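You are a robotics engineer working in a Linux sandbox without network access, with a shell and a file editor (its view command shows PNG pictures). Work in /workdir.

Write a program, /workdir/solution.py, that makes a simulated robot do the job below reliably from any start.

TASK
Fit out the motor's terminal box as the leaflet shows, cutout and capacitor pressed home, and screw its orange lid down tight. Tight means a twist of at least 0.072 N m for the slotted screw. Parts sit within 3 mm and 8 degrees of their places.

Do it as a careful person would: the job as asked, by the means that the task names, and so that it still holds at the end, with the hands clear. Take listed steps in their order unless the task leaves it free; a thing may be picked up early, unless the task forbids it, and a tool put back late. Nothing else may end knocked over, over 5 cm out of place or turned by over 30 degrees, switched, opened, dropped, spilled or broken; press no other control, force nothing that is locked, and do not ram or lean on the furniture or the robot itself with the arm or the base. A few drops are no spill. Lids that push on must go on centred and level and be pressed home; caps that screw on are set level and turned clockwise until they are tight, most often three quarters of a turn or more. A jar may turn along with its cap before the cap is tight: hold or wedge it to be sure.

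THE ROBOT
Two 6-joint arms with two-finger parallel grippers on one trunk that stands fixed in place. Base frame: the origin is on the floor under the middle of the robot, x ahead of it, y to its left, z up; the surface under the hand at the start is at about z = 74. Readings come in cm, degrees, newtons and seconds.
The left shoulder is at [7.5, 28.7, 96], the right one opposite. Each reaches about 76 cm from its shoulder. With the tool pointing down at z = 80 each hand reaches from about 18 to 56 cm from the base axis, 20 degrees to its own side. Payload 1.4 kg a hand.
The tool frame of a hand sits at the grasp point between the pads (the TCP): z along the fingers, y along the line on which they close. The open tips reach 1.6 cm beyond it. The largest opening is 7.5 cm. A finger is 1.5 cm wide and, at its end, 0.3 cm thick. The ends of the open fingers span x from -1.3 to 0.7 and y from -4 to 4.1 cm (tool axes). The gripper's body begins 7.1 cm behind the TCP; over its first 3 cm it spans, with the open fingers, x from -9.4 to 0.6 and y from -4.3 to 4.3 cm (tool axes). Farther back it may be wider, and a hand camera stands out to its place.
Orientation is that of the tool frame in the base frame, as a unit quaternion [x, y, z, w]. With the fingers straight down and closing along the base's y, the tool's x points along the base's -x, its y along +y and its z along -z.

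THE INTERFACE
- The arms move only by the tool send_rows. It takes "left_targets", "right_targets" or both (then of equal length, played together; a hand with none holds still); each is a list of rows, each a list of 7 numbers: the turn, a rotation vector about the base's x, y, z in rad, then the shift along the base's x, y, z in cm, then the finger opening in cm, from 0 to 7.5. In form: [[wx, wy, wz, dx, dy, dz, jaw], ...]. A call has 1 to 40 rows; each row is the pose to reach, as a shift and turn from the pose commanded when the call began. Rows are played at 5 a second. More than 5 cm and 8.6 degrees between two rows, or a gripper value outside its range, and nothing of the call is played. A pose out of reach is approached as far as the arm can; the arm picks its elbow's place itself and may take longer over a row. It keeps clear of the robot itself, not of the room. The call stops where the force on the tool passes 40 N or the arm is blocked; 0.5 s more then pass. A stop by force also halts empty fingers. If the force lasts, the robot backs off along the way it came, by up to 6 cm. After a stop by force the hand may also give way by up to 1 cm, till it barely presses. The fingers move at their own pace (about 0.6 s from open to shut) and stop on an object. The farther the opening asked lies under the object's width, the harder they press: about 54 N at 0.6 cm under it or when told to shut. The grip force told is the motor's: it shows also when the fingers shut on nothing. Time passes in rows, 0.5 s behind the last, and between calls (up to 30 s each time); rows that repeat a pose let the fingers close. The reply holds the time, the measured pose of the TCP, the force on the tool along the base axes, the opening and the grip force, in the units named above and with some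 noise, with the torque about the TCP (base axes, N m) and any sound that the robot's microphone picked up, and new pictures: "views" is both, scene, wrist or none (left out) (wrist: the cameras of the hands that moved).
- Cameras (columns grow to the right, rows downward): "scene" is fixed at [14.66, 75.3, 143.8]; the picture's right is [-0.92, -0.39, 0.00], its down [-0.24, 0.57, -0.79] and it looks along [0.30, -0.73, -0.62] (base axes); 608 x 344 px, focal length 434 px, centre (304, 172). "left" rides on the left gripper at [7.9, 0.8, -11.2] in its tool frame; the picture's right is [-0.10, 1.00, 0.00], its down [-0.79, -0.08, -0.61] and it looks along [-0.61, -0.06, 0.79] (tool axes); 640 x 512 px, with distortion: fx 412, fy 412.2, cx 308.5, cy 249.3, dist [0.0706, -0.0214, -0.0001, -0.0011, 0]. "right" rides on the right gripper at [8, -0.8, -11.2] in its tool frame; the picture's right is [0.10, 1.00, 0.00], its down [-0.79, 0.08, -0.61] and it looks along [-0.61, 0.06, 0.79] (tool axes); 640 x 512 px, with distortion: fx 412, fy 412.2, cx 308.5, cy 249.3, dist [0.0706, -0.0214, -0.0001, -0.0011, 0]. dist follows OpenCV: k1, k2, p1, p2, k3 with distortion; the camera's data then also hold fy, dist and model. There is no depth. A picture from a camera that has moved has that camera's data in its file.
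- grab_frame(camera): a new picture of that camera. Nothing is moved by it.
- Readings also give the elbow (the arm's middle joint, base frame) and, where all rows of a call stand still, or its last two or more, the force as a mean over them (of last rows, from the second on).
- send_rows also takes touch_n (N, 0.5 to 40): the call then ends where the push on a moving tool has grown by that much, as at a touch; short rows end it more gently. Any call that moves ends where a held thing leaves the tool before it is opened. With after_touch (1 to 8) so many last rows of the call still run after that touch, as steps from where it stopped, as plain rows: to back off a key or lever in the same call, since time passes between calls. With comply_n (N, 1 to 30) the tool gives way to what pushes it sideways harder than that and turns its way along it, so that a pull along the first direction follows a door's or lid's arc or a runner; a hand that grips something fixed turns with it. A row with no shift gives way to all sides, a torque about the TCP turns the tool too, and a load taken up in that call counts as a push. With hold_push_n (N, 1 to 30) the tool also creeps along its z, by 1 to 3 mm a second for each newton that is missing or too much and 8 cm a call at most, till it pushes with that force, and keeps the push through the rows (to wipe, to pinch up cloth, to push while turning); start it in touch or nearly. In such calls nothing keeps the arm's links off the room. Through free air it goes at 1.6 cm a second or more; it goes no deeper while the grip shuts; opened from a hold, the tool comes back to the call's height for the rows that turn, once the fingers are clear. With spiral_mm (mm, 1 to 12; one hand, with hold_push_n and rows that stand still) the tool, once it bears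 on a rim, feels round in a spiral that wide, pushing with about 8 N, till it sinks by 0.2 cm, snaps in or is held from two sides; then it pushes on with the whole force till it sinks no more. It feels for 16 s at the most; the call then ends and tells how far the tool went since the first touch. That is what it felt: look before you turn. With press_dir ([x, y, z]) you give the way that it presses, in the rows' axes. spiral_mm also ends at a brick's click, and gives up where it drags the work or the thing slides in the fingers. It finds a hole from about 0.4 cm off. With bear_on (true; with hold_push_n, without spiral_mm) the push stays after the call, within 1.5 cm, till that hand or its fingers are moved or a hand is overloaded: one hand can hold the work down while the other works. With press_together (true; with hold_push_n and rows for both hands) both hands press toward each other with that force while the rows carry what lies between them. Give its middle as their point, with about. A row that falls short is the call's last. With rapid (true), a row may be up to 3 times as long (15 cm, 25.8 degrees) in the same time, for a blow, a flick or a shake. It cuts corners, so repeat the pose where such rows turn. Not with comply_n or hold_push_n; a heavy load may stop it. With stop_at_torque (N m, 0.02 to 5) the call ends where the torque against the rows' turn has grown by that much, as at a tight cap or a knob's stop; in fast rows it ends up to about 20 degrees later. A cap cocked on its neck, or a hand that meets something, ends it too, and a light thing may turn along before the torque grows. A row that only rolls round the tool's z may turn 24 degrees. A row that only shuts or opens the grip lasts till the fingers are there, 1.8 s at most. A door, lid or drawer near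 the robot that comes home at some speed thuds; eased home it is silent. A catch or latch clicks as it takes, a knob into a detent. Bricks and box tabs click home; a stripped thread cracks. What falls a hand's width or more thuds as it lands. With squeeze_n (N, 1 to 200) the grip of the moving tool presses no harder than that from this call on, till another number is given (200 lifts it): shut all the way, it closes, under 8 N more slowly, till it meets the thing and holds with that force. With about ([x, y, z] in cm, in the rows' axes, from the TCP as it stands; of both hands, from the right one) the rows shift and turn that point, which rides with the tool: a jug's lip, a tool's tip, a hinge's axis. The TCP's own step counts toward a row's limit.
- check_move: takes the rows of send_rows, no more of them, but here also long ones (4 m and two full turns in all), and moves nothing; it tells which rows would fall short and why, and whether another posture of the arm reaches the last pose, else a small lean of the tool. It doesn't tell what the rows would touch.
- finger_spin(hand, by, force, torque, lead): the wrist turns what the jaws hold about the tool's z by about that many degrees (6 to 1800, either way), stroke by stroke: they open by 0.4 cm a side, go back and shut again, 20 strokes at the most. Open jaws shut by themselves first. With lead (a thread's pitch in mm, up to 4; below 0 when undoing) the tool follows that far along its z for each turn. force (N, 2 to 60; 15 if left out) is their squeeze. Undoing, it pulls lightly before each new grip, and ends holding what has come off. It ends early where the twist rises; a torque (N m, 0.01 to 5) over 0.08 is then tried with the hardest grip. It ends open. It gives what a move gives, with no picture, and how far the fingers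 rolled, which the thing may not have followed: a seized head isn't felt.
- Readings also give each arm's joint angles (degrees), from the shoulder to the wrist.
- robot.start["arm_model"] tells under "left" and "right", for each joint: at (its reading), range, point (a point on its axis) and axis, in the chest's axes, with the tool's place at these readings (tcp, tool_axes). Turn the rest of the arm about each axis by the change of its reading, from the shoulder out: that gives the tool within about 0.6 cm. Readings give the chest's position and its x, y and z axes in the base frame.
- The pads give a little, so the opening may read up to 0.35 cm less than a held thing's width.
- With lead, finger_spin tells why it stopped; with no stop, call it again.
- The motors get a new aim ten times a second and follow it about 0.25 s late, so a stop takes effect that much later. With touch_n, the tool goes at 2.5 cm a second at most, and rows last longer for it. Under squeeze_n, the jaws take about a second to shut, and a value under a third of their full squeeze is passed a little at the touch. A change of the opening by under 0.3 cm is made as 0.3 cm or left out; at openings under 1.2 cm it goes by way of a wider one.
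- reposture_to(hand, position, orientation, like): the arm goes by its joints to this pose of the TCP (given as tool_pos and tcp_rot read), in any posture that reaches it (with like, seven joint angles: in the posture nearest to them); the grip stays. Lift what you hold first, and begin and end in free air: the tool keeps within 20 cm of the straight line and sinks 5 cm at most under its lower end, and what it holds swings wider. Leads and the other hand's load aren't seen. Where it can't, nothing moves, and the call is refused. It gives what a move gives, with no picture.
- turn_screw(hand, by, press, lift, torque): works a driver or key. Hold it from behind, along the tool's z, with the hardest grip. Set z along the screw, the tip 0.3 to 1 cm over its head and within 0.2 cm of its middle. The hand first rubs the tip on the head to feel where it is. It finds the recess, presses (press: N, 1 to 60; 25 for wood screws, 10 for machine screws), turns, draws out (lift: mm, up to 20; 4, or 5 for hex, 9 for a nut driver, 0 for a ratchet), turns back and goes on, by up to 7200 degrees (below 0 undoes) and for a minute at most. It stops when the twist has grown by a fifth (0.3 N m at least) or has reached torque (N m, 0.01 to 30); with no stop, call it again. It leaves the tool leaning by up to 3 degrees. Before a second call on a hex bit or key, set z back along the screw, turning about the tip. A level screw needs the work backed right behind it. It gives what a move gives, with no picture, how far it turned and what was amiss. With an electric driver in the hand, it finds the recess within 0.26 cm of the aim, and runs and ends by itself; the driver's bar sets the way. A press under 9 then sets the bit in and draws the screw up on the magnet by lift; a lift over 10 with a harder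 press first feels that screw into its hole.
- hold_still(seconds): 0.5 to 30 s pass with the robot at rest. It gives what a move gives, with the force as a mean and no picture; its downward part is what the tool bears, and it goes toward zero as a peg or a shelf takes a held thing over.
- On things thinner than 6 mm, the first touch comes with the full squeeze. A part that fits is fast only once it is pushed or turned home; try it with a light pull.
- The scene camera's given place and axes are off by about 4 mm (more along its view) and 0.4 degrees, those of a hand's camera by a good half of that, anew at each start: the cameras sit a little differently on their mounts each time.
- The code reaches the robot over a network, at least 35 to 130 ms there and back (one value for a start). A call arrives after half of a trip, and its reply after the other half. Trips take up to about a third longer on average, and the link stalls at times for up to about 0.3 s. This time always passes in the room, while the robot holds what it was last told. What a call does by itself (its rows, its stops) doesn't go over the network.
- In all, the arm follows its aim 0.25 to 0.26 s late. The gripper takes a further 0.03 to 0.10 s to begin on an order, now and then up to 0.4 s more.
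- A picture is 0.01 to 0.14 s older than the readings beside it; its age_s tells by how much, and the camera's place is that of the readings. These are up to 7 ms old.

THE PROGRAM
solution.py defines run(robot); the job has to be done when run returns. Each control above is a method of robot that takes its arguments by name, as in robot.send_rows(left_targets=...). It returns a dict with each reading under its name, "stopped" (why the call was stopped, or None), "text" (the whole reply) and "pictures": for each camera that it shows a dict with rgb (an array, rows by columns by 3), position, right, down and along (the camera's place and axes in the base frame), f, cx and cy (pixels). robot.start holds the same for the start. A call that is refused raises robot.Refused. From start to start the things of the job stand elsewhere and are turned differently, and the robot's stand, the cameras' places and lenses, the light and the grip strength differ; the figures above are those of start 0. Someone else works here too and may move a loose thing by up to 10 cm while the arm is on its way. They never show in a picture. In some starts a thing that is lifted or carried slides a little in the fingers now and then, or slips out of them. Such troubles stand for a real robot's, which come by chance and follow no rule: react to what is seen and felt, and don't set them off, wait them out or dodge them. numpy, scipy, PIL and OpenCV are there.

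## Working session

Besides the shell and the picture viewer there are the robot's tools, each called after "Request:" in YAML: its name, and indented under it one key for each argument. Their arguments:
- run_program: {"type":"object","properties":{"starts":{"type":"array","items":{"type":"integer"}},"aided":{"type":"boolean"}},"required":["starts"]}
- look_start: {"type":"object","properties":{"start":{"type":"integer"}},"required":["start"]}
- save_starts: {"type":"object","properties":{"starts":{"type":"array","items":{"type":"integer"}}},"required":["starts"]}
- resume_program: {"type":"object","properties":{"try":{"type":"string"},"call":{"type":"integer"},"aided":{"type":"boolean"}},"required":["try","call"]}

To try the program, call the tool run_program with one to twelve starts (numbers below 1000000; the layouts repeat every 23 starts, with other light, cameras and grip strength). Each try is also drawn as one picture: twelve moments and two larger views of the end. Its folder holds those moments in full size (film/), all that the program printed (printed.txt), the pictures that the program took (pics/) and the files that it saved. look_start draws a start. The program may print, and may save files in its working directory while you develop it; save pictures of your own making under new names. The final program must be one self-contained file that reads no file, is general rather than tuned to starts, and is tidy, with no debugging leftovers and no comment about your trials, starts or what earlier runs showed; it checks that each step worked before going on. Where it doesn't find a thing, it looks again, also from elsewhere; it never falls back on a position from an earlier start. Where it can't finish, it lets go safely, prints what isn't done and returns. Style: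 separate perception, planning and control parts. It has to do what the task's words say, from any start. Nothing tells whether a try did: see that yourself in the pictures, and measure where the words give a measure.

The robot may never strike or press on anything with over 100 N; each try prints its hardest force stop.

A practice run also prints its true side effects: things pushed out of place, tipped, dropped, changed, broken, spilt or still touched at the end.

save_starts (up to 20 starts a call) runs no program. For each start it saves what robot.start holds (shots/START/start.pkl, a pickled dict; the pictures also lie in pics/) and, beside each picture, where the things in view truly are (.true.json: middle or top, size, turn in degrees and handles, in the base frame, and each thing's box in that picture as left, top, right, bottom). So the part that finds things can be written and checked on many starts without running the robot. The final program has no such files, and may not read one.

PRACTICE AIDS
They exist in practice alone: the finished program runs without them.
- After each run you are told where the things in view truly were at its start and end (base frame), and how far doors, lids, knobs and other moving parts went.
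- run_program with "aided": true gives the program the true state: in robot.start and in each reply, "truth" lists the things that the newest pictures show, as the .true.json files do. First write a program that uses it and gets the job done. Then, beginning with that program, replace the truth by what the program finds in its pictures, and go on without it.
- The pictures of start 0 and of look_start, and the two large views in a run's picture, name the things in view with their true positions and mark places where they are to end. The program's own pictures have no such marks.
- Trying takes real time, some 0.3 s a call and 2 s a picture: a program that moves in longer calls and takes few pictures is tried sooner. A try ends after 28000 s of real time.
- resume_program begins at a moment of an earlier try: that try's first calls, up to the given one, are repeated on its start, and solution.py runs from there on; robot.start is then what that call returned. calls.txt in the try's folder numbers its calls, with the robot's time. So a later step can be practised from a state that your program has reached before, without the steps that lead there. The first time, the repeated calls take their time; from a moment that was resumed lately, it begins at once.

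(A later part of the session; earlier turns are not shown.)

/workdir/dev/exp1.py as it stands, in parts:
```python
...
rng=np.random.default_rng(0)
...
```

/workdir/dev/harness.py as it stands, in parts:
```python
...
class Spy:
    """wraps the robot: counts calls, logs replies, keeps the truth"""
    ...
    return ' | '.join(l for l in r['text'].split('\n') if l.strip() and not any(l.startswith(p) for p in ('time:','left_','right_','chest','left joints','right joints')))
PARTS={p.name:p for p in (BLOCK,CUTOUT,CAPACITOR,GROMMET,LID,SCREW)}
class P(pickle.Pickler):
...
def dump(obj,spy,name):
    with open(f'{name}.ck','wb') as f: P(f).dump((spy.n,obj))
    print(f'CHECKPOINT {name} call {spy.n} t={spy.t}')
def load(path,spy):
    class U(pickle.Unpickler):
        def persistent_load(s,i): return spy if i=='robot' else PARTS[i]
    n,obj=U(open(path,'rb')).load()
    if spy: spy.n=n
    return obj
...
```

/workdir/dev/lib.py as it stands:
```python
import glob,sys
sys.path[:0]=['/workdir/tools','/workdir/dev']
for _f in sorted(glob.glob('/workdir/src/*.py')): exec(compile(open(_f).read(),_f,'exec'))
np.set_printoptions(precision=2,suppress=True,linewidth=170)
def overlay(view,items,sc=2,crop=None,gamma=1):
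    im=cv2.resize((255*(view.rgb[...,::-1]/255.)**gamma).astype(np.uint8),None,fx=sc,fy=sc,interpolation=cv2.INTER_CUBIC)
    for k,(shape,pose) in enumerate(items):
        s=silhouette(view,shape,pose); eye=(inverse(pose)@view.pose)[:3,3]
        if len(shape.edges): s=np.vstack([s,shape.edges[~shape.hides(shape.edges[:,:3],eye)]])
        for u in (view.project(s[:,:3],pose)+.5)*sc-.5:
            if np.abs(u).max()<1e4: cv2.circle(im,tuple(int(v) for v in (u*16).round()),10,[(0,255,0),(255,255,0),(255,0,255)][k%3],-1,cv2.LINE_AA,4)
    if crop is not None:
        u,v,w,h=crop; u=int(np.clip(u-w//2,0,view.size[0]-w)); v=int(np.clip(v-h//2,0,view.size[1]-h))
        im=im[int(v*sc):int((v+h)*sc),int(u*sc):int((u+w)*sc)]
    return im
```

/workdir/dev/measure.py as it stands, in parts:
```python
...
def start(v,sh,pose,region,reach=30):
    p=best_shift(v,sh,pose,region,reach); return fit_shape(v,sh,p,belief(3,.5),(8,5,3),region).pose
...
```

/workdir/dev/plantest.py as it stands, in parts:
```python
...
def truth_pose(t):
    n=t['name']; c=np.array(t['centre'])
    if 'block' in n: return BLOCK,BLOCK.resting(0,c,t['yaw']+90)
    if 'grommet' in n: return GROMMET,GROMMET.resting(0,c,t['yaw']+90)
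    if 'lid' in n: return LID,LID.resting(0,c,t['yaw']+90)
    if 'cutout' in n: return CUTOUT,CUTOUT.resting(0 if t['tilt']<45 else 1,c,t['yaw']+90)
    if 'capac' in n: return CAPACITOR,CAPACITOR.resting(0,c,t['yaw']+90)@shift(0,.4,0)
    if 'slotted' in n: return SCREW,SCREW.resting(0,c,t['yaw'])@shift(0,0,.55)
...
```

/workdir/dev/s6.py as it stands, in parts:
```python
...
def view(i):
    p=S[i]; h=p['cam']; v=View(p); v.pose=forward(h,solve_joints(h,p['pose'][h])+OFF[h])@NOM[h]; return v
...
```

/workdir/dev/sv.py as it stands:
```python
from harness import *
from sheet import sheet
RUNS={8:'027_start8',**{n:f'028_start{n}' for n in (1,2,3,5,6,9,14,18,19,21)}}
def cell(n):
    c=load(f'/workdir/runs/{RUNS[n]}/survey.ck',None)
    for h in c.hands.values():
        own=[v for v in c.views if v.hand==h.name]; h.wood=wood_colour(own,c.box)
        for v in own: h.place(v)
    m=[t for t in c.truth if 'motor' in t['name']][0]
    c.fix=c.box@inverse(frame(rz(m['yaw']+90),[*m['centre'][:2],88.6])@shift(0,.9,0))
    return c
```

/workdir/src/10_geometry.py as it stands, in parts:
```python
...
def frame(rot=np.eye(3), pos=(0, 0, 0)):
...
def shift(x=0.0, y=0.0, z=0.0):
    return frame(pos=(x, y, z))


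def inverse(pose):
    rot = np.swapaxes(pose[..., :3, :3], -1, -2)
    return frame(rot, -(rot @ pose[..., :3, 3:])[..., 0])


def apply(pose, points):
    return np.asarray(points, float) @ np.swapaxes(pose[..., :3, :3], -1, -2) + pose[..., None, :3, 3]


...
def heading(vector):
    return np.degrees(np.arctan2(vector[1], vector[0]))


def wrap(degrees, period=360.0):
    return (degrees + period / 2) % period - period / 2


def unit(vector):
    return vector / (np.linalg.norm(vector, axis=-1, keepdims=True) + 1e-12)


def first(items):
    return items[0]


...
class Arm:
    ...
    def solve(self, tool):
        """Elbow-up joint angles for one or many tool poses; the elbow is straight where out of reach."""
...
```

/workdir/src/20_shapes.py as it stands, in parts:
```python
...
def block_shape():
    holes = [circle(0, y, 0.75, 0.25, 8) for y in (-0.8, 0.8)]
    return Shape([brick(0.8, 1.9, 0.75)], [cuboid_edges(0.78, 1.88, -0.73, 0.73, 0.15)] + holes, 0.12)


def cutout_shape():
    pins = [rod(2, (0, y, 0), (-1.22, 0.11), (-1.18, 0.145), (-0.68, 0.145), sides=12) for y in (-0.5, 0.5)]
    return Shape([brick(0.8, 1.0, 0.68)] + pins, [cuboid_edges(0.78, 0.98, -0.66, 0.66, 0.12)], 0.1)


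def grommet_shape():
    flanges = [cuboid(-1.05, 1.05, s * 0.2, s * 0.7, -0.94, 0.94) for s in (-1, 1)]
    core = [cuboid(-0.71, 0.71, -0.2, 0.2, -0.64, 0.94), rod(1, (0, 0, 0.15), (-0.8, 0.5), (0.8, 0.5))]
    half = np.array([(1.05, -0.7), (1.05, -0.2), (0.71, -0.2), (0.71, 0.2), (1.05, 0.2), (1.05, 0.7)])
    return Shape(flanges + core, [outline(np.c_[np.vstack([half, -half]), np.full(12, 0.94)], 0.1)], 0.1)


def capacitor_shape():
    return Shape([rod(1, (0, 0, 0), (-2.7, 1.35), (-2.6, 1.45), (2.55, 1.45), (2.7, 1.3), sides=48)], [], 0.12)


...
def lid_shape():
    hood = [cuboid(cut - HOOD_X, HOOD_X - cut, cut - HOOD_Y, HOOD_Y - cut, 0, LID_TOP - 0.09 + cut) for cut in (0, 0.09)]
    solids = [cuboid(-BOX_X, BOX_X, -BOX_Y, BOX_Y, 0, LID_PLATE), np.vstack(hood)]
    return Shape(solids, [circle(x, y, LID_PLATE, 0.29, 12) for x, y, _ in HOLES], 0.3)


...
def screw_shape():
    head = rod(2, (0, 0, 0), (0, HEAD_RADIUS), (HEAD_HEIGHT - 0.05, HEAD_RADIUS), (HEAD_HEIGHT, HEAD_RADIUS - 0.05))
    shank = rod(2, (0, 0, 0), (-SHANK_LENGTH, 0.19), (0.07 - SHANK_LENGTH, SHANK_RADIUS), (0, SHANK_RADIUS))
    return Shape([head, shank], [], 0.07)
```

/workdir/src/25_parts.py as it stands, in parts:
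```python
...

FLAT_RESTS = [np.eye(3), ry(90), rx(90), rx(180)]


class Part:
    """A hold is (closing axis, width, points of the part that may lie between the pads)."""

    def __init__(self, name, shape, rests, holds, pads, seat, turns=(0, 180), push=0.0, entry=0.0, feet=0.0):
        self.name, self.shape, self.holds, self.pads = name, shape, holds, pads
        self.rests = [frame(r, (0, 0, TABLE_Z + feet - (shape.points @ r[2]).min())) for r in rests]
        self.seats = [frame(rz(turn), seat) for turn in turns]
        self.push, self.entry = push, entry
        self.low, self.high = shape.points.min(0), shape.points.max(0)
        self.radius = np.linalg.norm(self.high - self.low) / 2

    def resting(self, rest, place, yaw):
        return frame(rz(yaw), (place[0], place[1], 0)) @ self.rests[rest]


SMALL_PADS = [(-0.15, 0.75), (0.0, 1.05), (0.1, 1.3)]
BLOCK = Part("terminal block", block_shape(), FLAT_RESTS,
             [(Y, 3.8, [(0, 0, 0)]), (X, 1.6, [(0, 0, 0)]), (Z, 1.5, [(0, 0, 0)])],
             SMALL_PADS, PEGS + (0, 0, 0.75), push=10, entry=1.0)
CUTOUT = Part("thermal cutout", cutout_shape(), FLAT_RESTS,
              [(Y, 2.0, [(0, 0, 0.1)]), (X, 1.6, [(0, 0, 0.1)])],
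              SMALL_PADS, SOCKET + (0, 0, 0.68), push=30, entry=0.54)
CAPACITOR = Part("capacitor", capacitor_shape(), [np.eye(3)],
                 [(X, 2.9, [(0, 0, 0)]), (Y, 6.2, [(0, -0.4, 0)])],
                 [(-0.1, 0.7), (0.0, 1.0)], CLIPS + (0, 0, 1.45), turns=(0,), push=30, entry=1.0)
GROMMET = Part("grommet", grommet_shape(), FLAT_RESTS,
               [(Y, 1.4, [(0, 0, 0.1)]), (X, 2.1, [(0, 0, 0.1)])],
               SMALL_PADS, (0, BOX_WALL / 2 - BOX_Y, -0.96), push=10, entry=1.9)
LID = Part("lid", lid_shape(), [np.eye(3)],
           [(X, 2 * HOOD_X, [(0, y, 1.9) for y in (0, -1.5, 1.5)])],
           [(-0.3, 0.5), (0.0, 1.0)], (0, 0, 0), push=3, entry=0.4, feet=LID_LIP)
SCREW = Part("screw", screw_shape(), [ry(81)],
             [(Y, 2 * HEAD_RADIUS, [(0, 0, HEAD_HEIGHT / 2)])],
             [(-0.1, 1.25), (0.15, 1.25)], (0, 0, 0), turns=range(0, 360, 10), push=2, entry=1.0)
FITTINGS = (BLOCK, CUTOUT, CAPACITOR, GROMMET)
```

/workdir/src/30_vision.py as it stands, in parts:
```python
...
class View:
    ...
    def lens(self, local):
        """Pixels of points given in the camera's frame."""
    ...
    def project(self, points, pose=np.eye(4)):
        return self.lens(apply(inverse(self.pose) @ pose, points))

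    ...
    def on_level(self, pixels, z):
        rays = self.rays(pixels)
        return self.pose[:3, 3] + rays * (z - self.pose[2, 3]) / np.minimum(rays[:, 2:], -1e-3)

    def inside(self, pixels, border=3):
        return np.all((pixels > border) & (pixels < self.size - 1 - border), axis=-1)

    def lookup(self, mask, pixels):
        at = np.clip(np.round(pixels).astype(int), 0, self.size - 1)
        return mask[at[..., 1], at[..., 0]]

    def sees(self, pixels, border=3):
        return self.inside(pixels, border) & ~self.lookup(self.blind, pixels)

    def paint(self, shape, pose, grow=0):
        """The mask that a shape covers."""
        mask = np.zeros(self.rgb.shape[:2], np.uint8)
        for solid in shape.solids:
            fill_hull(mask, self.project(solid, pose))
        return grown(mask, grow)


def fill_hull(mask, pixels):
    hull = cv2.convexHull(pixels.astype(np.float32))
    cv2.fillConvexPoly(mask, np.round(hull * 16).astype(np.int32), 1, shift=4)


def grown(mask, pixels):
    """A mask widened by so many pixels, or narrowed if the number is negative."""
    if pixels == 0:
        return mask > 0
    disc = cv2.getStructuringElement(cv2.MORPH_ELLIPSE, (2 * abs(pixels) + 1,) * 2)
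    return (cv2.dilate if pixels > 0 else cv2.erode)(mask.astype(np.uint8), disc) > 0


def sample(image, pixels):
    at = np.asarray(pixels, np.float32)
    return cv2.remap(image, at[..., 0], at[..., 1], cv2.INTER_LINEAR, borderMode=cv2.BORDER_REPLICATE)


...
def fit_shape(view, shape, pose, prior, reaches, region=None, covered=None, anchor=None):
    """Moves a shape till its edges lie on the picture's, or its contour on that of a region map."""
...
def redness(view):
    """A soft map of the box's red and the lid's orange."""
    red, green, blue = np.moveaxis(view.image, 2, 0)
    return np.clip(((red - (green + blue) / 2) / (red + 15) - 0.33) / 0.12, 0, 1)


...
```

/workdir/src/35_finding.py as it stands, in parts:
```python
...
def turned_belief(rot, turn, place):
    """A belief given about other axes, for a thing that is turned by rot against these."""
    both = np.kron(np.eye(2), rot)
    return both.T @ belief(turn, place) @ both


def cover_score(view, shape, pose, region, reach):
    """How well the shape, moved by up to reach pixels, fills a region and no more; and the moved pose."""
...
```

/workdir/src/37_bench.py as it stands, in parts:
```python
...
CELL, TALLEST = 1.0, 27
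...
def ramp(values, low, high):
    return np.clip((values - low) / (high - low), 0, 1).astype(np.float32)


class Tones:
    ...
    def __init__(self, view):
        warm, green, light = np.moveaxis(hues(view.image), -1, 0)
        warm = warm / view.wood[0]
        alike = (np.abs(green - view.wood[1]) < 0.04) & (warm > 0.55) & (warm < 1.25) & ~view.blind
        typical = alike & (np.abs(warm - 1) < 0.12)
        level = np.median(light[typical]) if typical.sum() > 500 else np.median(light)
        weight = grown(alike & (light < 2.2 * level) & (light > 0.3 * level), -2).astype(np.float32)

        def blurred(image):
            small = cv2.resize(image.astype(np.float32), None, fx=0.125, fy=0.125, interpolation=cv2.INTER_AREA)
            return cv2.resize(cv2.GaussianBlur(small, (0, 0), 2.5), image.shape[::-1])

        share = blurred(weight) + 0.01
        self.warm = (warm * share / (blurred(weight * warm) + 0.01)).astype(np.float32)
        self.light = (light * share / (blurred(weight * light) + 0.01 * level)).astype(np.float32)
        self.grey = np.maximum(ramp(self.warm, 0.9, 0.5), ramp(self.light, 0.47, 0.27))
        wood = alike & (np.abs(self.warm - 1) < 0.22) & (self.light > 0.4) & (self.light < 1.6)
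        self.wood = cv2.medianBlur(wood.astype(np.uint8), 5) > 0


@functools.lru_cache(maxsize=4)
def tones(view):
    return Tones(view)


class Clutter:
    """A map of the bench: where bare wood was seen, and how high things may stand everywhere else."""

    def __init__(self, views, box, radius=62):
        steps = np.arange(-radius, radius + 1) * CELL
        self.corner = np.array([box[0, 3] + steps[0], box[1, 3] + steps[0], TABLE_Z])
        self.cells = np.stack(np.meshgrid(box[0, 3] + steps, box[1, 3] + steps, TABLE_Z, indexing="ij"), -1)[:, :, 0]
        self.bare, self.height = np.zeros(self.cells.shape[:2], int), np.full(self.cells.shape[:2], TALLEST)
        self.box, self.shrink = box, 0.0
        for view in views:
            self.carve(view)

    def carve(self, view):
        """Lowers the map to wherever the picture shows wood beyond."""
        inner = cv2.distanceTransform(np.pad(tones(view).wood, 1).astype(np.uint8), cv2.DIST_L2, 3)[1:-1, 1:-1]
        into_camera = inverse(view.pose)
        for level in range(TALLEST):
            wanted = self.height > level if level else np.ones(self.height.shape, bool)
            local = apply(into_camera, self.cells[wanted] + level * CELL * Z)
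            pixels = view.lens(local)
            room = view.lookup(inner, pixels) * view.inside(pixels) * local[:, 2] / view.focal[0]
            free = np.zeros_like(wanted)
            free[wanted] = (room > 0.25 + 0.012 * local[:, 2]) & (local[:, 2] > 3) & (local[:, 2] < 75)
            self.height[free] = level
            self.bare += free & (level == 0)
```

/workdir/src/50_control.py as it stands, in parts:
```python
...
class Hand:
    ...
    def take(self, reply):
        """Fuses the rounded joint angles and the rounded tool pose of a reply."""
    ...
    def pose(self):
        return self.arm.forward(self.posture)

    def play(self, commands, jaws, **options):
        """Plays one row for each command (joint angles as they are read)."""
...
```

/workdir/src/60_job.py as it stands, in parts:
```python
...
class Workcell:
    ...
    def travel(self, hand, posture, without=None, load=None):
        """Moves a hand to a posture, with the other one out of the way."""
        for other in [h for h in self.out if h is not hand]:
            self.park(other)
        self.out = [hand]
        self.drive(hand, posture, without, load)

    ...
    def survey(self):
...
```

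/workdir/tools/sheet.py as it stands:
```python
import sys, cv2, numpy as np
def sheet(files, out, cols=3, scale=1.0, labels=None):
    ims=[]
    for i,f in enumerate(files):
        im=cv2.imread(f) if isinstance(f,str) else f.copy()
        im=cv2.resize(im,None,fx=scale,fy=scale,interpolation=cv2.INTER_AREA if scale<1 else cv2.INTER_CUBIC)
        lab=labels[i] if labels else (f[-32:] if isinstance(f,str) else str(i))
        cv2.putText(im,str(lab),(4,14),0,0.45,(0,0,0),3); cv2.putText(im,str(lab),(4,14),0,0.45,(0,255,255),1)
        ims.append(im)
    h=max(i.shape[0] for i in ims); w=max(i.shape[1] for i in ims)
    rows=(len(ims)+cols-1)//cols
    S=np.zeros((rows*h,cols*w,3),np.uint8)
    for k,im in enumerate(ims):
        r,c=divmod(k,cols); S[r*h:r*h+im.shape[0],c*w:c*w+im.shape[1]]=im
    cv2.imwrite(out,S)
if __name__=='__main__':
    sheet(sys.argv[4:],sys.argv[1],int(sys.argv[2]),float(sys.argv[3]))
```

View /workdir/tmp/a.png

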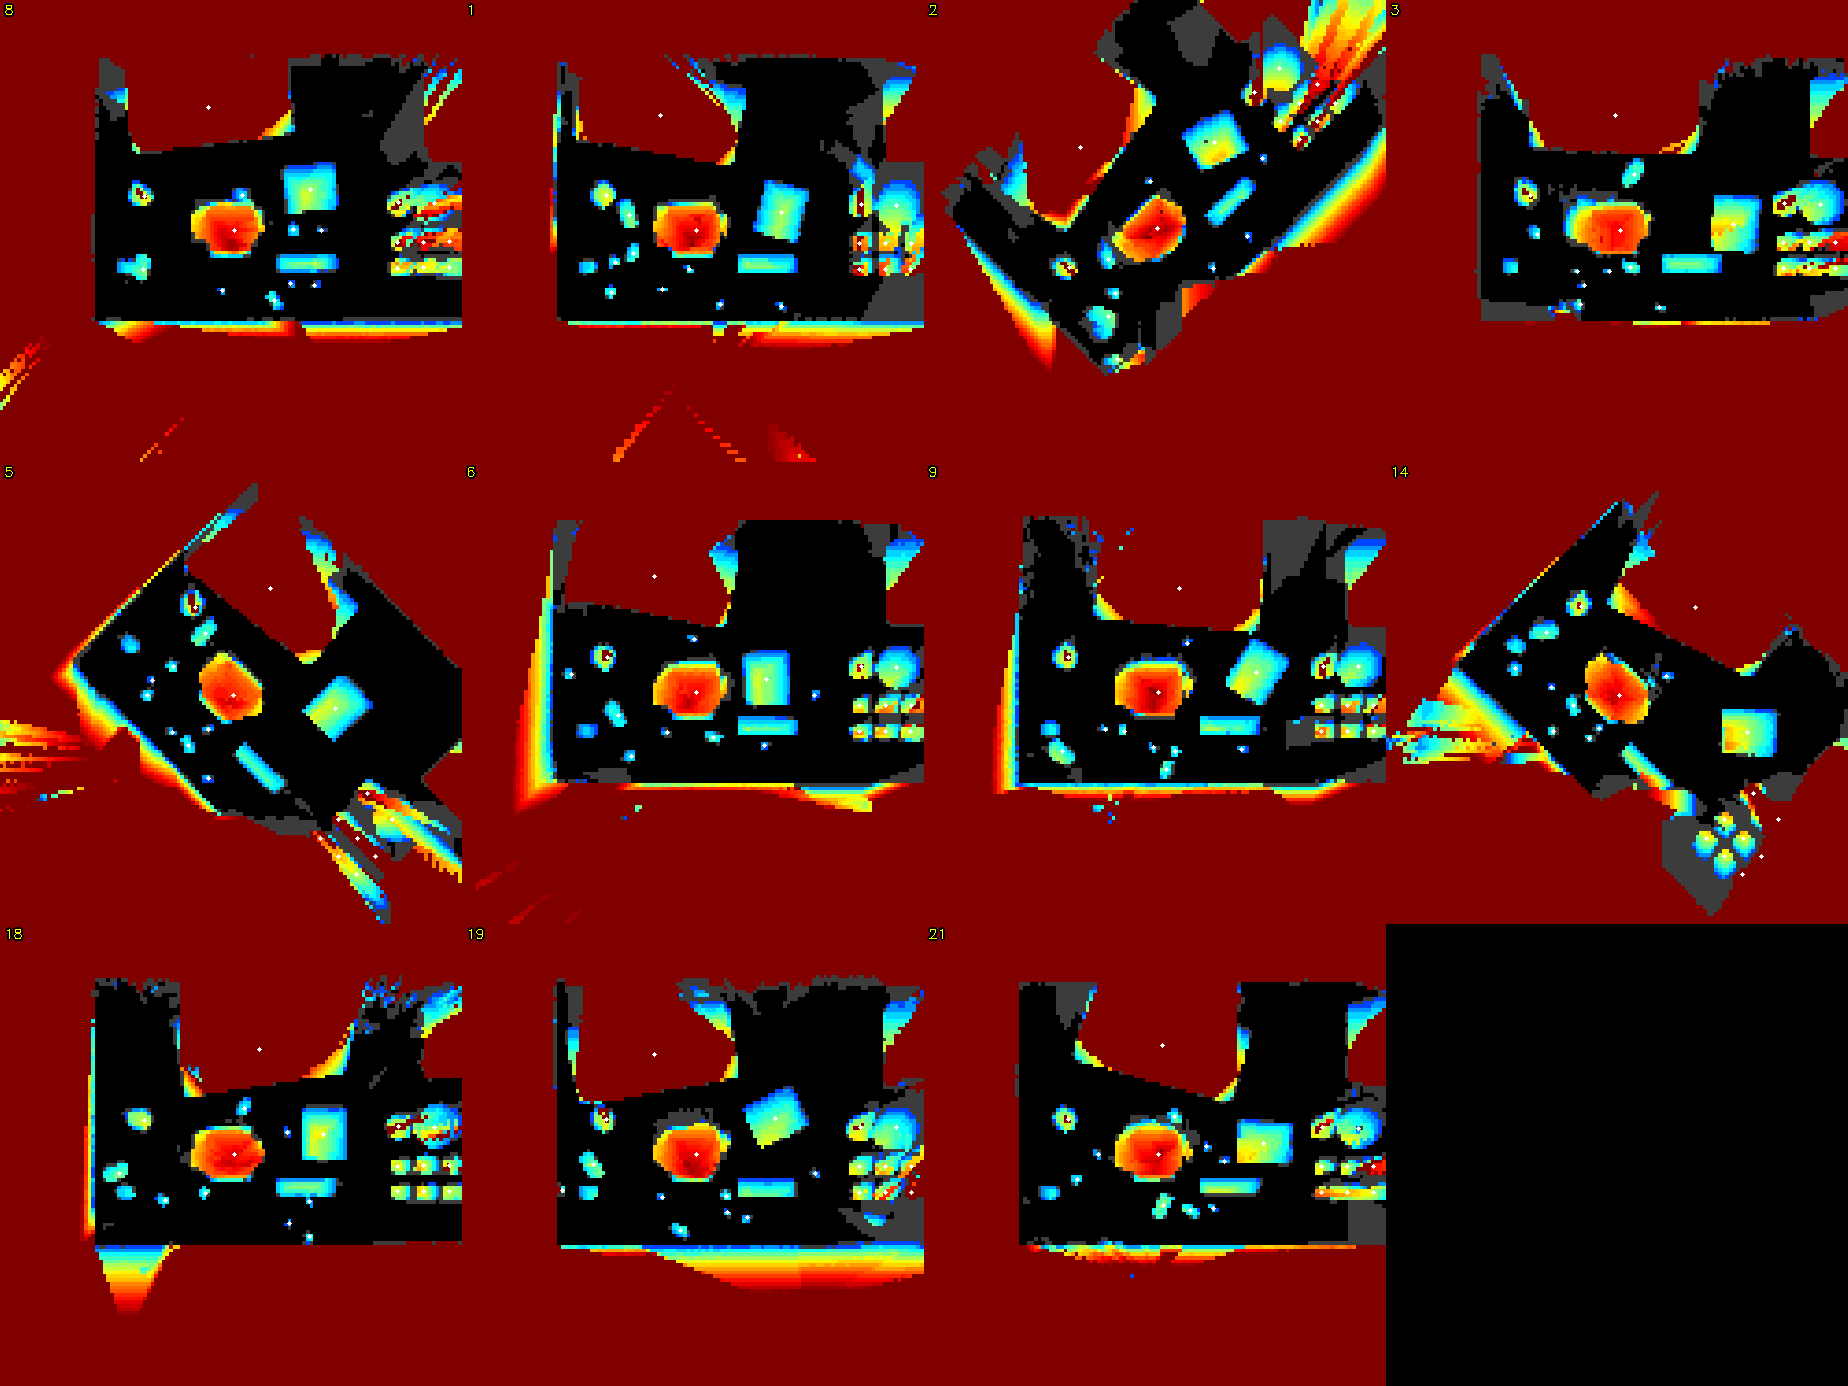

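```bash
cd /workdir; python3 - <<'E'
s=open('/workdir/src/37_bench.py').read()
s=s.replace('''        self.grey = np.maximum(ramp(self.warm, 0.9, 0.5), ramp(self.light, 0.47, 0.27))
''','''        seam = 2 * int(0.08 * view.focal[0] / max(view.pose[2, 3] - TABLE_Z, 10) + 0.6) + 1
        seamless = cv2.morphologyEx(self.light, cv2.MORPH_CLOSE, np.ones((seam, seam)))
        self.grey = np.maximum(ramp(self.warm, 0.9, 0.5), ramp(seamless, 0.47, 0.27))
''')
s=s.replace("@functools.lru_cache(maxsize=4)","@functools.lru_cache(maxsize=6)")
s=s[:s.index("class Clutter:")]+'''class Clutter:
    """A map of the bench: where bare wood was seen, and how high unknown things may stand everywhere else."""

    def __init__(self, box, radius=62):
        steps = np.arange(-radius, radius + 1)
        self.cells = np.stack(np.meshgrid(box[0, 3] + steps, box[1, 3] + steps, TABLE_Z, indexing="ij"), -1)[:, :, 0]
        self.pose, self.extent = shift(*box[:2, 3], TABLE_Z), np.array([radius, radius, TALLEST])
        self.bare, self.height = np.zeros(self.cells.shape[:2], int), np.full(self.cells.shape[:2], TALLEST)
        self.known, self.slack = np.zeros(self.bare.shape, bool), 0.0
        self.explain(MOTOR, box, 3)
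        self.explain(PLATFORM, np.eye(4), 1)

    def carve(self, view):
        """Lowers the map to wherever the picture shows wood beyond."""
        inner = cv2.distanceTransform(np.pad(tones(view).wood, 1).astype(np.uint8), cv2.DIST_L2, 3)[1:-1, 1:-1]
        into_camera = inverse(view.pose)
        for level in range(TALLEST):
            wanted = self.height > level if level else np.ones(self.height.shape, bool)
            local = apply(into_camera, self.cells[wanted] + level * Z)
            pixels, depth = view.lens(local), local[:, 2]
            room = view.lookup(inner, pixels) * view.inside(pixels) * depth / view.focal[0]
            free = np.zeros_like(wanted)
            free[wanted] = (room > 0.25 + 0.012 * depth) & (depth > 3) & (depth < 75)
            self.height[free] = level
            self.bare += free & (level == 0)

    def footprint(self, shape, pose, margin):
        mask = np.zeros(self.bare.shape, np.uint8)
        fill_hull(mask, (apply(pose, shape.points) - self.cells[0, 0])[:, 1::-1])
        return grown(mask, margin)

    def explain(self, shape, pose, margin=2):
        """Takes a thing that is known by itself off the map."""
        self.known |= self.footprint(shape, pose, margin)

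    def rebuild(self):
        """Works out the bench's outline and the distances to the clutter. A thin shaft may have been carved
        away, so whatever is not low counts as tall."""
        _, labels, stats, _ = cv2.connectedComponentsWithStats(grown(grown(self.bare > 0, -1), 1).astype(np.uint8))
        outline = np.zeros(self.bare.shape, np.uint8)
        fill_hull(outline, np.argwhere(labels == 1 + stats[1:, cv2.CC_STAT_AREA].argmax())[:, ::-1])
        self.top = outline > 0
        height = np.where(grown(self.top, -1) & ~self.known, self.height, 0)
        height = np.where(grown(height > 6, 1), TALLEST, np.where(height > 1, np.maximum(height - 2, 2), 0))
        self.field = ndimage.distance_transform_edt(np.arange(TALLEST + 12) >= height[..., None]).astype(np.float32)

    def distance(self, points):
        return ndimage.map_coordinates(self.field, (points - self.cells[0, 0]).T, order=1, mode="nearest") + self.slack

    def on_top(self, place):
        return grown(self.top, 2)[tuple(np.clip(np.round(place - self.cells[0, 0])[:2], 0, len(self.top) - 1).astype(int))]


class Spot:
    """A patch in one picture that might be a part: its place on the bench and its area in square cm."""

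    def __init__(self, view, place, area, clearness):
        self.view, self.place, self.area, self.clearness = view, place, area, clearness


def covered_by_motor(view, box):
    return view.paint(MOTOR, box, 4) if apply(inverse(view.pose), [box[:3, 3] - 7 * Z])[0, 2] > 0 else view.blind


def find_spots(view, box):
    """The grey or orange patches of a picture that have wood around them."""
    tone, hidden, spots = tones(view), view.blind | covered_by_motor(view, box), []
    for region, level, areas in ((tone.grey, 0.6, (0.25, 30)), (redness(view), 1.5, (35, 260))):
        count, labels, stats, centres = cv2.connectedComponentsWithStats(((region > 0.5) & ~hidden).astype(np.uint8))
        places = view.on_level(centres, TABLE_Z + level)
        distances = np.linalg.norm(places - view.pose[:3, 3], axis=1)
        depths = np.maximum(apply(inverse(view.pose), places)[:, 2], 1)
        area = stats[:, cv2.CC_STAT_AREA] * depths**3 / distances / view.focal.prod()
        for label in np.flatnonzero((area > areas[0]) & (area < areas[1]) & (distances < 65)):
            width = int(0.5 * view.focal[0] / distances[label]) + 1
            patch = np.pad(labels == label, 2 * width)
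            ring = grown(patch, 2 * width) & ~grown(patch, width)
            seen = np.pad(~hidden, 2 * width)[ring]
            wood = np.pad(tone.wood & ~hidden, 2 * width)[ring]
            if label and seen.mean() > 0.4 and wood.sum() > 0.5 * seen.sum():
                spots.append(Spot(view, places[label], area[label], wood.mean() ** 2 * 30 / (15 + distances[label])))
    return spots


def group_spots(spots):
    """Lists of the spots that show one and the same thing, the clearest first."""
    groups = []
    for spot in sorted(spots, key=lambda s: -s.clearness):
        apart = [np.linalg.norm((g[0].place - spot.place)[:2]) - 0.45 * np.sqrt(g[0].area) for g in groups]
        apart = [a + 9 * ((g[0].area > 32) != (spot.area > 32)) for a, g in zip(apart, groups)]
        if apart and min(apart) < 1.1:
            groups[int(np.argmin(apart))].append(spot)
        else:
            groups.append([spot])
    return groups


def marks_score(view, part, pose):
    """How well the picture's colours agree with the part's white, black and brass faces, from -1 to 1."""
    if not part.marks:
        return 0.6
    points, normals, colours = (np.array(column) for column in zip(*part.marks))
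    eye = (inverse(pose) @ view.pose)[:3, 3]
    facing = np.sum(unit(eye - points) * normals, 1)
    pixels = view.project(points, pose)
    weight = np.clip(2 * facing - 0.5, 0, 1) * view.sees(pixels)
    around = pixels[:, None] + np.vstack([np.zeros(2), CORNERS]) * 0.1 * view.focal[0] / np.linalg.norm(eye)
    light = ramp(sample(tones(view).light, around).max(1), 0.75, 1.15)
    warm = ramp(sample(tones(view).warm, around).max(1), 0.45, 0.8)
    agree = np.select([colours == "black", colours == "brass"], [1 - light, light * warm], light * (1 - warm))
    return np.sum(weight * (2 * agree - 1)) / (weight.sum() + 0.5)


def part_region(view, part):
    return redness(view) if part is LID else tones(view).grey


def rough_matches(view, part, poses, reach, hidden):
    """A score for each pose of a resting part, and the pose moved by up to reach cm to where it matches best."""
    vote = np.where(hidden, 0, 2 * part_region(view, part) - 1).astype(np.float32)
    pixels = int(reach * view.focal[0] / np.linalg.norm(poses[0][:3, 3] - view.pose[:3, 3])) + 1
    matches = [cover_score(view, part.shape, pose, vote, pixels) for pose in poses]
    return np.array([score + 0.25 * marks_score(view, part, pose) for score, pose in matches]), [m[1] for m in matches]


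def refine_resting(view, part, pose, hidden):
    """The exact fit of a resting part from a rough pose."""
    prior = turned_belief(pose[:3, :3], (0.7, 0.7, 15), (1, 1, 0.15))
    fit = fit_shape(view, part.shape, pose, prior, (6, 4, 3), part_region(view, part), hidden)
    return fit_shape(view, part.shape, fit.pose, prior, (3, 2, 2), None, hidden, pose)


class Thing:
    """A part as it lies on the bench; the lead is that of its score over any other way to lie."""

    def __init__(self, part, rest, pose, score=1.0, lead=1.0):
        self.part, self.rest, self.score, self.lead = part, rest, score, lead
        self.pose = part.resting(rest, pose[:3, 3], heading((pose @ inverse(part.rests[rest]))[:3, 0]))


def recognise(spots, part, box):
    """The part's best match to some spots of one thing, judged by all of them and fitted to the first."""
    ways = [(rest, yaw) for rest in range(len(part.rests)) for yaw in range(0, part.yaw_range(rest), 12)]
    scores, matches = np.zeros(len(ways)), []
    for spot in spots:
        place = spot.view.on_level(spot.view.project([spot.place]), part.rests[0][2, 3])[0]
        hidden = spot.view.blind | covered_by_motor(spot.view, box)
        poses = [part.resting(rest, place, yaw) for rest, yaw in ways]
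        score, moved = rough_matches(spot.view, part, poses, 0.3 + part.radius / 3, hidden)
        scores += spot.clearness * score / sum(s.clearness for s in spots)
        matches.append((moved, hidden))
    best = int(scores.argmax())
    rest, yaw = ways[best]
    rivals = [s for s, (r, y) in zip(scores, ways) if r != rest or abs(wrap(y - yaw, part.yaw_range(r))) > 40]
    fit = refine_resting(spots[0].view, part, matches[0][0][best], matches[0][1])
    return Thing(part, rest, fit.pose, scores[best], scores[best] - max(rivals))


def candidates(groups, box):
    """For each group of spots, the parts that its size allows, as they would lie there."""
    found = []
    for group in groups:
        parts = [part for part in PARTS if part.areas[0] < group[0].area < part.areas[1]]
        found.append([recognise(group[:4], part, box) for part in parts])
    return found
'''
open('/workdir/src/37_bench.py','w').write(s)

s=open('/workdir/src/25_parts.py').read()
s=s[:s.index("FLAT_RESTS")]+'''FLAT_RESTS = [np.eye(3), ry(90), rx(90), rx(180)]


class Part:
    """A hold is (closing axis, width, points of the part that may lie between the pads); a mark is
    (point, normal, colour); areas bound the part's size in a picture, in square cm."""

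    def __init__(self, name, shape, areas, marks, rests, holds, pads, seat, turns=(0, 180), feet=0.0):
        self.name, self.shape, self.areas, self.marks, self.holds, self.pads = name, shape, areas, marks, holds, pads
        self.rests = [frame(r, (0, 0, TABLE_Z + feet - (shape.points @ r[2]).min())) for r in rests]
        self.seats = [frame(rz(turn), seat) for turn in turns]
        self.low, self.high = shape.points.min(0), shape.points.max(0)
        self.radius = np.linalg.norm(self.high - self.low) / 2

    def resting(self, rest, place, yaw):
        return frame(rz(yaw), (place[0], place[1], 0)) @ self.rests[rest]

    def yaw_range(self, rest):
        """After how many degrees about the vertical the resting part looks the same."""
        return 180 if len(self.seats) > 1 and abs(self.rests[rest][2, 2]) > 0.9 else 360


def face_marks(half, top, others, places):
    """Marks on the six faces of a brick; those along its y have several."""
    marks = [(side * half[1] * Y, side * Y, others) for side in (-1, 1)]
    for normal, colour in ((Z, top), (-Z, others), (X, others), (-X, others)):
        marks += [(normal * half + y * Y, normal, colour) for y in places]
    return marks


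def capacitor_marks():
    marks = [(1.45 * ry(turn) @ Z + y * Y, ry(turn) @ Z, "white") for turn in (-60, 0, 60) for y in (-2, 2)]
    for side, colour in ((-1, "black"), (1, "white")):
        marks += [((x, 2.7 * side, z), side * Y, colour) for x in (-0.3, 0, 0.3) for z in (0.5, 0.75)]
    return marks


SMALL_PADS = [(-0.15, 0.75), (0.0, 1.05), (0.1, 1.3)]
BLOCK = Part("terminal block", block_shape(), (3, 14), face_marks((0.8, 1.9, 0.75), "brass", "white", (-1.42, 0, 1.42)),
             FLAT_RESTS, [(Y, 3.8, [(0, 0, 0)]), (X, 1.6, [(0, 0, 0)]), (Z, 1.5, [(0, 0, 0)])],
             SMALL_PADS, PEGS + (0, 0, 0.75))
CUTOUT = Part("thermal cutout", cutout_shape(), (1.6, 8), face_marks((0.8, 1.0, 0.68), "white", "black", (-0.4, 0, 0.4)),
              FLAT_RESTS, [(Y, 2.0, [(0, 0, 0.1)]), (X, 1.6, [(0, 0, 0.1)])],
              SMALL_PADS, SOCKET + (0, 0, 0.68))
CAPACITOR = Part("capacitor", capacitor_shape(), (7, 30), capacitor_marks(),
                 [np.eye(3)], [(X, 2.9, [(0, 0, 0)]), (Y, 6.2, [(0, -0.4, 0)])],
                 [(-0.1, 0.7), (0.0, 1.0)], CLIPS + (0, 0, 1.45), turns=(0,))
GROMMET = Part("grommet", grommet_shape(), (1.6, 8), face_marks((0.71, 0.7, 0.94), "black", "black", (-0.3, 0, 0.3)),
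               FLAT_RESTS, [(Y, 1.4, [(0, 0, 0.1)]), (X, 2.1, [(0, 0, 0.1)])],
               SMALL_PADS, (0, BOX_WALL / 2 - BOX_Y, -0.96))
LID = Part("lid", lid_shape(), (35, 260), [],
           [np.eye(3)], [(X, 2 * HOOD_X, [(0, y, 1.9) for y in (0, -1.5, 1.5)])],
           [(-0.3, 0.5), (0.0, 1.0)], (0, 0, 0), feet=LID_LIP)
SCREW = Part("screw", screw_shape(), (0.25, 2.2), [],
             [ry(81)], [(Y, 2 * HEAD_RADIUS, [(0, 0, HEAD_HEIGHT / 2)])],
             [(-0.1, 1.25), (0.15, 1.25)], (0, 0, 0), turns=range(0, 360, 10))
FITTINGS = (BLOCK, CUTOUT, CAPACITOR, GROMMET)
PARTS = FITTINGS + (LID, SCREW)
'''
open('/workdir/src/25_parts.py','w').write(s)
s=open('/workdir/dev/harness.py').read()
s=s.replace("PARTS={p.name:p for p in (BLOCK,CUTOUT,CAPACITOR,GROMMET,LID,SCREW)}","BYNAME={p.name:p for p in PARTS}").replace("else PARTS[i]","else BYNAME[i]")
open('/workdir/dev/harness.py','w').write(s)
E
cat > dev/findtest.py <<'E'
from sv import *
from plantest import truth_pose
for n in eval(sys.argv[1]):
    c=cell(n); t0=time.time(); m=Clutter(c.box); spots=[]
    for v in c.views: m.carve(v); spots+=find_spots(v,c.box)
    m.rebuild(); G=[g for g in group_spots([s for s in spots if m.on_top(s.place)])]; t1=time.time()
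    C=candidates(G,c.box); T=[(*truth_pose(t),t) for t in c.truth if truth_pose(t)]
    print('start',n,'groups',len(G),'t',round(t1-t0),round(time.time()-t1)); hit=set()
    for g,cs in zip(G,C):
        cs.sort(key=lambda t:-t.score); d=[np.linalg.norm((c.fix@q)[:2,3]-g[0].place[:2]) for p,q,t in T]; k=int(np.argmin(d))
        txt=' '.join(f'{t.part.name.split()[-1][:4]}/{t.rest} {t.score:.2f}+{t.lead:.2f}' for t in cs)
        if d[k]<2.5:
            p,q,t=T[k]; q=c.fix@q; hit.add(k); b=cs[0] if cs else None
            ok=b and b.part is p and b.rest==0
            e=f'd {np.linalg.norm((b.pose-q)[:2,3]):.2f} yaw {wrap(heading(b.pose[:3,0])-heading(q[:3,0]),p.yaw_range(0)):.0f}' if ok else 'WRONG'
            print(f'  {p.name.split()[-1][:5]:5} n{len(g)} a{g[0].area:.1f} {e if p is not SCREW else e[:6]} | {txt}')
        elif cs and cs[0].score>.45: print(f'  -- at {apply(inverse(c.box),[g[0].place])[0][:2].round()} n{len(g)} a{g[0].area:.1f} c{g[0].clearness:.2f}| {txt}')
    print('  MISSED',[(T[k][0].name,apply(inverse(c.box),[T[k][1][:3,3]])[0][:2].round()) for k in range(len(T)) if k not in hit],len(T))
E
python3 dev/findtest.py 8,1,2
```

```text
start 8 groups 43 t 2 13
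  screw n8 a1.1 d 0.96 | scre/0 0.76+0.18
  screw n8 a0.9 d 0.42 | scre/0 0.72+0.16
  block n6 a7.9 d 0.51 yaw 0 | bloc/0 0.96+0.30 cuto/0 0.68+0.10 grom/2 0.45+0.00 capa/0 0.33+0.02
  screw n4 a1.1 d 0.87 | scre/0 0.77+0.14
  screw n6 a0.9 d 1.54 | scre/0 0.74+0.16
  cutou n5 a3.8 d 0.60 yaw 1 | cuto/0 0.89+0.14 grom/2 0.58+0.00 bloc/2 0.46+0.00
  lid   n10 a109.9 d 0.59 yaw 1 | lid/0 0.97+0.22
  capac n8 a21.6 d 0.64 yaw 179 | capa/0 0.99+0.06
  -- at [-10. -47.] n2 a16.7 c0.43| capa/0 0.56+0.18
  gromm n5 a4.0 WRONG | cuto/3 0.83+0.02 grom/0 0.82+0.01 bloc/0 0.22+0.01
  -- at [ -2. -48.] n4 a17.9 c0.35| capa/0 0.48+0.11
  -- at [14. 33.] n2 a0.4 c0.21| scre/0 0.47+0.01
  -- at [ 22. -17.] n1 a0.4 c0.19| scre/0 0.48+0.00
  -- at [17. 32.] n1 a1.1 c0.18| scre/0 0.49+0.06
  -- at [-6.  5.] n6 a0.9 c0.13| scre/0 0.50+0.01
  -- at [-6. -5.] n5 a0.9 c0.12| scre/0 0.47+0.01
  -- at [ 6. -6.] n1 a0.7 c0.12| scre/0 0.52+0.01
  -- at [22. 25.] n1 a2.7 c0.12| cuto/2 0.62+0.03 grom/1 0.36+0.00
  -- at [ 26. -15.] n1 a0.7 c0.11| scre/0 0.55+0.03
  -- at [-11. -62.] n1 a4.2 c0.11| grom/1 0.76+0.04 cuto/2 0.74+0.03 bloc/1 0.28+0.00
  -- at [-11. -55.] n1 a3.8 c0.11| grom/1 0.79+0.01 cuto/3 0.78+0.00 bloc/0 0.23+0.07
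  -- at [-13. -56.] n1 a0.7 c0.10| scre/0 0.65+0.01
  -- at [ 6. -9.] n1 a0.5 c0.10| scre/0 0.46+0.01
  -- at [ -5. -57.] n1 a1.2 c0.09| scre/0 0.66+0.09
  -- at [ -4. -62.] n1 a4.4 c0.08| grom/0 0.69+0.00 cuto/2 0.69+0.00 bloc/3 0.36+0.01
  screw n1 a17.9 WRONG | capa/0 0.31+0.25
  -- at [ 27. -14.] n1 a11.1 c0.08| bloc/3 0.75+0.01 capa/0 0.61+0.00
  gromm n1 a0.9 WRONG | scre/0 0.48+0.02
  -- at [  9. -53.] n1 a13.1 c0.05| bloc/3 0.83+0.00 capa/0 0.74+0.17
  -- at [-27.  -1.] n1 a20.7 c0.05| capa/0 0.62+0.00
  -- at [ -4. -45.] n1 a3.0 c0.05| grom/1 0.67+0.01 cuto/2 0.63+0.01
  MISSED [] 9
start 1 groups 20 t 2 6
  screw n4 a1.0 d 1.27 | scre/0 0.79+0.18
  screw n9 a1.1 d 1.07 | scre/0 0.78+0.14
  screw n8 a1.1 d 1.04 | scre/0 0.80+0.15
  screw n4 a1.0 d 1.38 | scre/0 0.78+0.14
  block n7 a8.5 d 0.07 yaw -1 | bloc/0 1.07+0.32 capa/0 0.30+0.07
  capac n10 a21.7 d 0.44 yaw 1 | capa/0 1.02+0.17
  gromm n5 a4.3 WRONG | grom/1 1.04+0.00 cuto/3 1.02+0.02 bloc/2 0.44+0.01
  cutou n7 a4.7 d 0.26 yaw 1 | cuto/0 0.99+0.15 grom/0 0.70+0.01 bloc/2 0.42+0.01
  lid   n8 a102.7 d 0.24 yaw 0 | lid/0 0.92+0.26
  -- at [-10. -46.] n1 a12.2 c0.33| capa/0 0.55+0.25 bloc/1 0.42+0.00
  -- at [ -3. -46.] n1 a24.1 c0.23| capa/0 0.74+0.08
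  -- at [17. 27.] n1 a0.3 c0.16| scre/0 0.45+0.02
  -- at [19. 23.] n1 a0.4 c0.16| scre/0 0.52+0.01
  -- at [-6. -5.] n2 a1.1 c0.12| scre/0 0.62+0.03
  -- at [-6.  5.] n5 a0.8 c0.12| scre/0 0.51+0.00
  -- at [-26.  -2.] n1 a26.9 c0.08| capa/0 0.75+0.01
  MISSED [] 9
start 2 groups 29 t 3 9
  screw n7 a1.2 d 0.71 | scre/0 0.85+0.14
  screw n6 a1.2 d 1.14 | scre/0 0.85+0.19
  screw n6 a1.2 d 1.02 | scre/0 0.81+0.17
  screw n4 a1.1 d 0.71 | scre/0 0.76+0.17
  gromm n6 a5.4 d 0.39 yaw 0 | grom/0 1.02+0.00 cuto/3 1.00+0.00 bloc/2 0.37+0.01
  block n3 a8.3 d 0.51 yaw 0 | bloc/0 0.67+0.03 capa/0 0.29+0.09
  cutou n1 a4.7 d 1.02 yaw -1 | cuto/0 1.03+0.18 grom/0 0.77+0.00 bloc/2 0.57+0.00
  -- at [-11. -47.] n2 a12.3 c0.40| bloc/3 0.66+0.00 capa/0 0.38+0.19
  capac n3 a23.4 d 0.92 yaw -179 | capa/0 0.90+0.12
  lid   n6 a86.3 d 0.29 yaw -1 | lid/0 0.72+0.13
  -- at [18. 30.] n1 a1.2 c0.17| scre/0 0.45+0.04
  -- at [ -1. -54.] n1 a0.7 c0.15| scre/0 0.69+0.06
  -- at [-12. -54.] n1 a2.0 c0.15| scre/0 0.64+0.01 cuto/1 0.30+0.00 grom/1 0.27+0.01
  -- at [-12. -61.] n2 a2.3 c0.14| cuto/1 0.47+0.01 grom/1 0.43+0.00
  -- at [ -9. -54.] n1 a0.8 c0.13| scre/0 0.67+0.07
  -- at [ -1. -62.] n1 a0.6 c0.12| scre/0 0.61+0.02
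  -- at [ -9. -62.] n1 a0.8 c0.12| scre/0 0.68+0.07
  -- at [ 6. -6.] n1 a1.1 c0.11| scre/0 0.63+0.03
  -- at [-6.  5.] n6 a0.8 c0.11| scre/0 0.47+0.03
  -- at [ -9. -56.] n1 a0.3 c0.10| scre/0 0.50+0.03
  -- at [-3. -8.] n1 a3.8 c0.10| cuto/3 0.50+0.00 grom/2 0.49+0.00 bloc/0 0.05+0.00
  MISSED [] 9
```

```bash
cd /workdir; cat dev/fric.py; cat >> dev/harness.py <<'E'
def resume(robot,path):
    spy=Spy(robot); c=load(path,spy)
    for h in c.hands.values(): h.take(spy.start)
    return spy,c
E
cat > dev/exp11.py <<'E'
from harness import *
import traceback
def run(robot):
    spy,c=resume(robot,'/workdir/runs/027_start8/survey.ck' if abs(robot.start['time']-135)<1e9 and CK==8 else f'/workdir/runs/028_start{CK}/survey.ck')
    try:
        h=c.hands['left']; out=[]; rng=np.random.default_rng(1)
        c.clutter=None
        T=frame(DOWN@ry(-15),(42,10,100)); q0=h.arm.solve(T); c.travel(h,q0); base=h.command.copy()
        for n in range(70):
            step=np.radians(rng.choice([0,.05,.1,.2,.4,.8,1.6],6)*rng.choice([-1,1],6))*(n%7!=6)
            cmd=h.command+step-.15*(h.command-base)*(step!=0)
            h.play([cmd]*(1+(n//35)),[h.jaw]*(1+n//35)); out.append((h.command.copy(),h.read.copy(),spy.t))
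        pickle.dump(out,open('steps.pkl','wb'))
    except Exception: traceback.print_exc()
CK=8
E
cat > solution.py <<'E'
import sys
sys.path.insert(0,'/workdir/dev')
from exp11 import run
E
```

```text
from harness import *
import exp1
class R: pass
def series(run,ck=None,cmd=None):
    L=pickle.load(open(f'/workdir/runs/{run}/spy.pkl','rb')); out=[]; H={}
    if ck: w=load(f'/workdir/runs/{ck}',None); H=w.hands
    else:
        r=R(); r.start=pickle.load(open(f'/workdir/shots/{run.split("start")[1]}/start.pkl','rb')); H={n:Hand(r,n) for n in HANDS}
    for n,k,kw,q,tag in L:
        if k!='send_rows': continue
        for name,h in H.items():
            if name+'_targets' not in kw: continue
            o=h.told.forward(h.command); Q=[h.command]+[h.told.solve(frame(exp_rot(t[:3])@o[:3,:3],o[:3,3]+t[3:6])) for t in np.array(kw[name+'_targets'])]
            before=h.read.copy(); h.take(q); h.command=Q[-1] if not q['stopped'] else h.read.copy()
            out.append(dict(hand=name,Q=np.array(Q),before=before,read=h.read.copy(),grip=q[name+'_gripper_force'],n=n,stopped=q['stopped']))
    return out
if __name__=='__main__':
    from plot import plot; from sheet import sheet
    S=series('014_start4')+series('017_start4','014_start4/cal.ck')+series('020_start4','017_start4/lid.ck')+series('021_start4','020_start4/held.ck')+series('022_start4','021_start4/off.ck')
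    S=[s for s in S if s['hand']=='right' and not s['stopped']]
    ims=[]
    for j in range(6):
        def last(s):
            d=np.diff(s['Q'][:,j]); return np.degrees(np.clip(d[-6:].sum(),-.05,.05))
        A=[(last(s),np.degrees(s['Q'][-1,j]-s['read'][j])) for s in S if s['grip']<5]; B=[(last(s),np.degrees(s['Q'][-1,j]-s['read'][j])) for s in S if s['grip']>=5]
        ims.append(plot([(*np.array(A).T,0),(*np.array(B).T,0)],title=f'joint {j}: command-read vs last move'))
    sheet(ims,'/workdir/tmp/a.png',3,1,['']*6)
```

Request:
resume_program:
  try: "027_start8"
  call: 64
  aided: true

```text
start 8: the program ran to its end; ended at 197 s after 72 calls; force stops 0; side effects: none; picture: runs/029_start8/film.png
truly, at the start (base frame, cm): terminal block middle [31.6, -6.8, 74.7], turned -145.0 degrees; cable grommet middle [60.0, 1.8, 74.9], turned 178.0 degrees; hooded box lid middle [61.6, -16.5, 75.7], turned -84.0 degrees; thermal cutout middle [50.6, -12.0, 74.9], turned -173.0 degrees; run capacitor middle [40.2, 28.7, 75.5], turned 174.0 degrees; slotted screw middle [35.5, -17.5, 74.3], turned 179.0 degrees; slotted screw middle [34.4, 7.3, 74.3], turned 72.0 degrees; slotted screw middle [36.1, -11.1, 74.4], turned 18.0 degrees; slotted screw middle [50.4, -19.6, 74.3], turned -171.0 degrees; open pump motor middle [50.5, 4.1, 81.3], turned -90.0 degrees; blue wound pole middle [40.1, -40.0, 76.8], turned 0.0 degrees; blue wound pole middle [47.1, -40.0, 76.8], turned 0.0 degrees; cross screwdriver middle [57.7, -40.5, 84.8], turned -107.0 degrees; flat screwdriver middle [60.0, 28.2, 85.3], turned -86.0 degrees; yellow wound pole middle [47.1, -47.0, 76.8], turned 0.0 degrees
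truly, at the end (base frame, cm): terminal block middle [31.6, -6.8, 74.7], turned -145.0 degrees; cable grommet middle [60.0, 1.8, 74.9], turned 178.0 degrees; hooded box lid middle [61.6, -16.5, 75.7], turned -84.0 degrees; thermal cutout middle [50.6, -12.0, 74.9], turned -173.0 degrees; run capacitor middle [40.2, 28.7, 75.5], turned 174.0 degrees; slotted screw middle [35.5, -17.5, 74.3], turned 179.0 degrees; slotted screw middle [36.1, -11.1, 74.4], turned 18.0 degrees; slotted screw middle [50.4, -19.6, 74.3], turned -171.0 degrees; open pump motor middle [50.5, 4.1, 81.3], turned -90.0 degrees; flat screwdriver middle [60.0, 28.2, 85.3], turned -86.0 degrees; yellow wound pole middle [40.1, -47.0, 76.8], turned 0.0 degrees; blue wound pole middle [40.1, -40.0, 76.8], turned 0.0 degrees; red wound pole middle [40.1, -54.0, 76.8], turned 0.0 degrees; yellow wound pole middle [47.1, -47.0, 76.8], turned 0.0 degrees; blue wound pole middle [47.1, -40.0, 76.8], turned 0.0 degrees; red wound pole middle [47.1, -54.0, 76.8], turned 0.0 degrees
```

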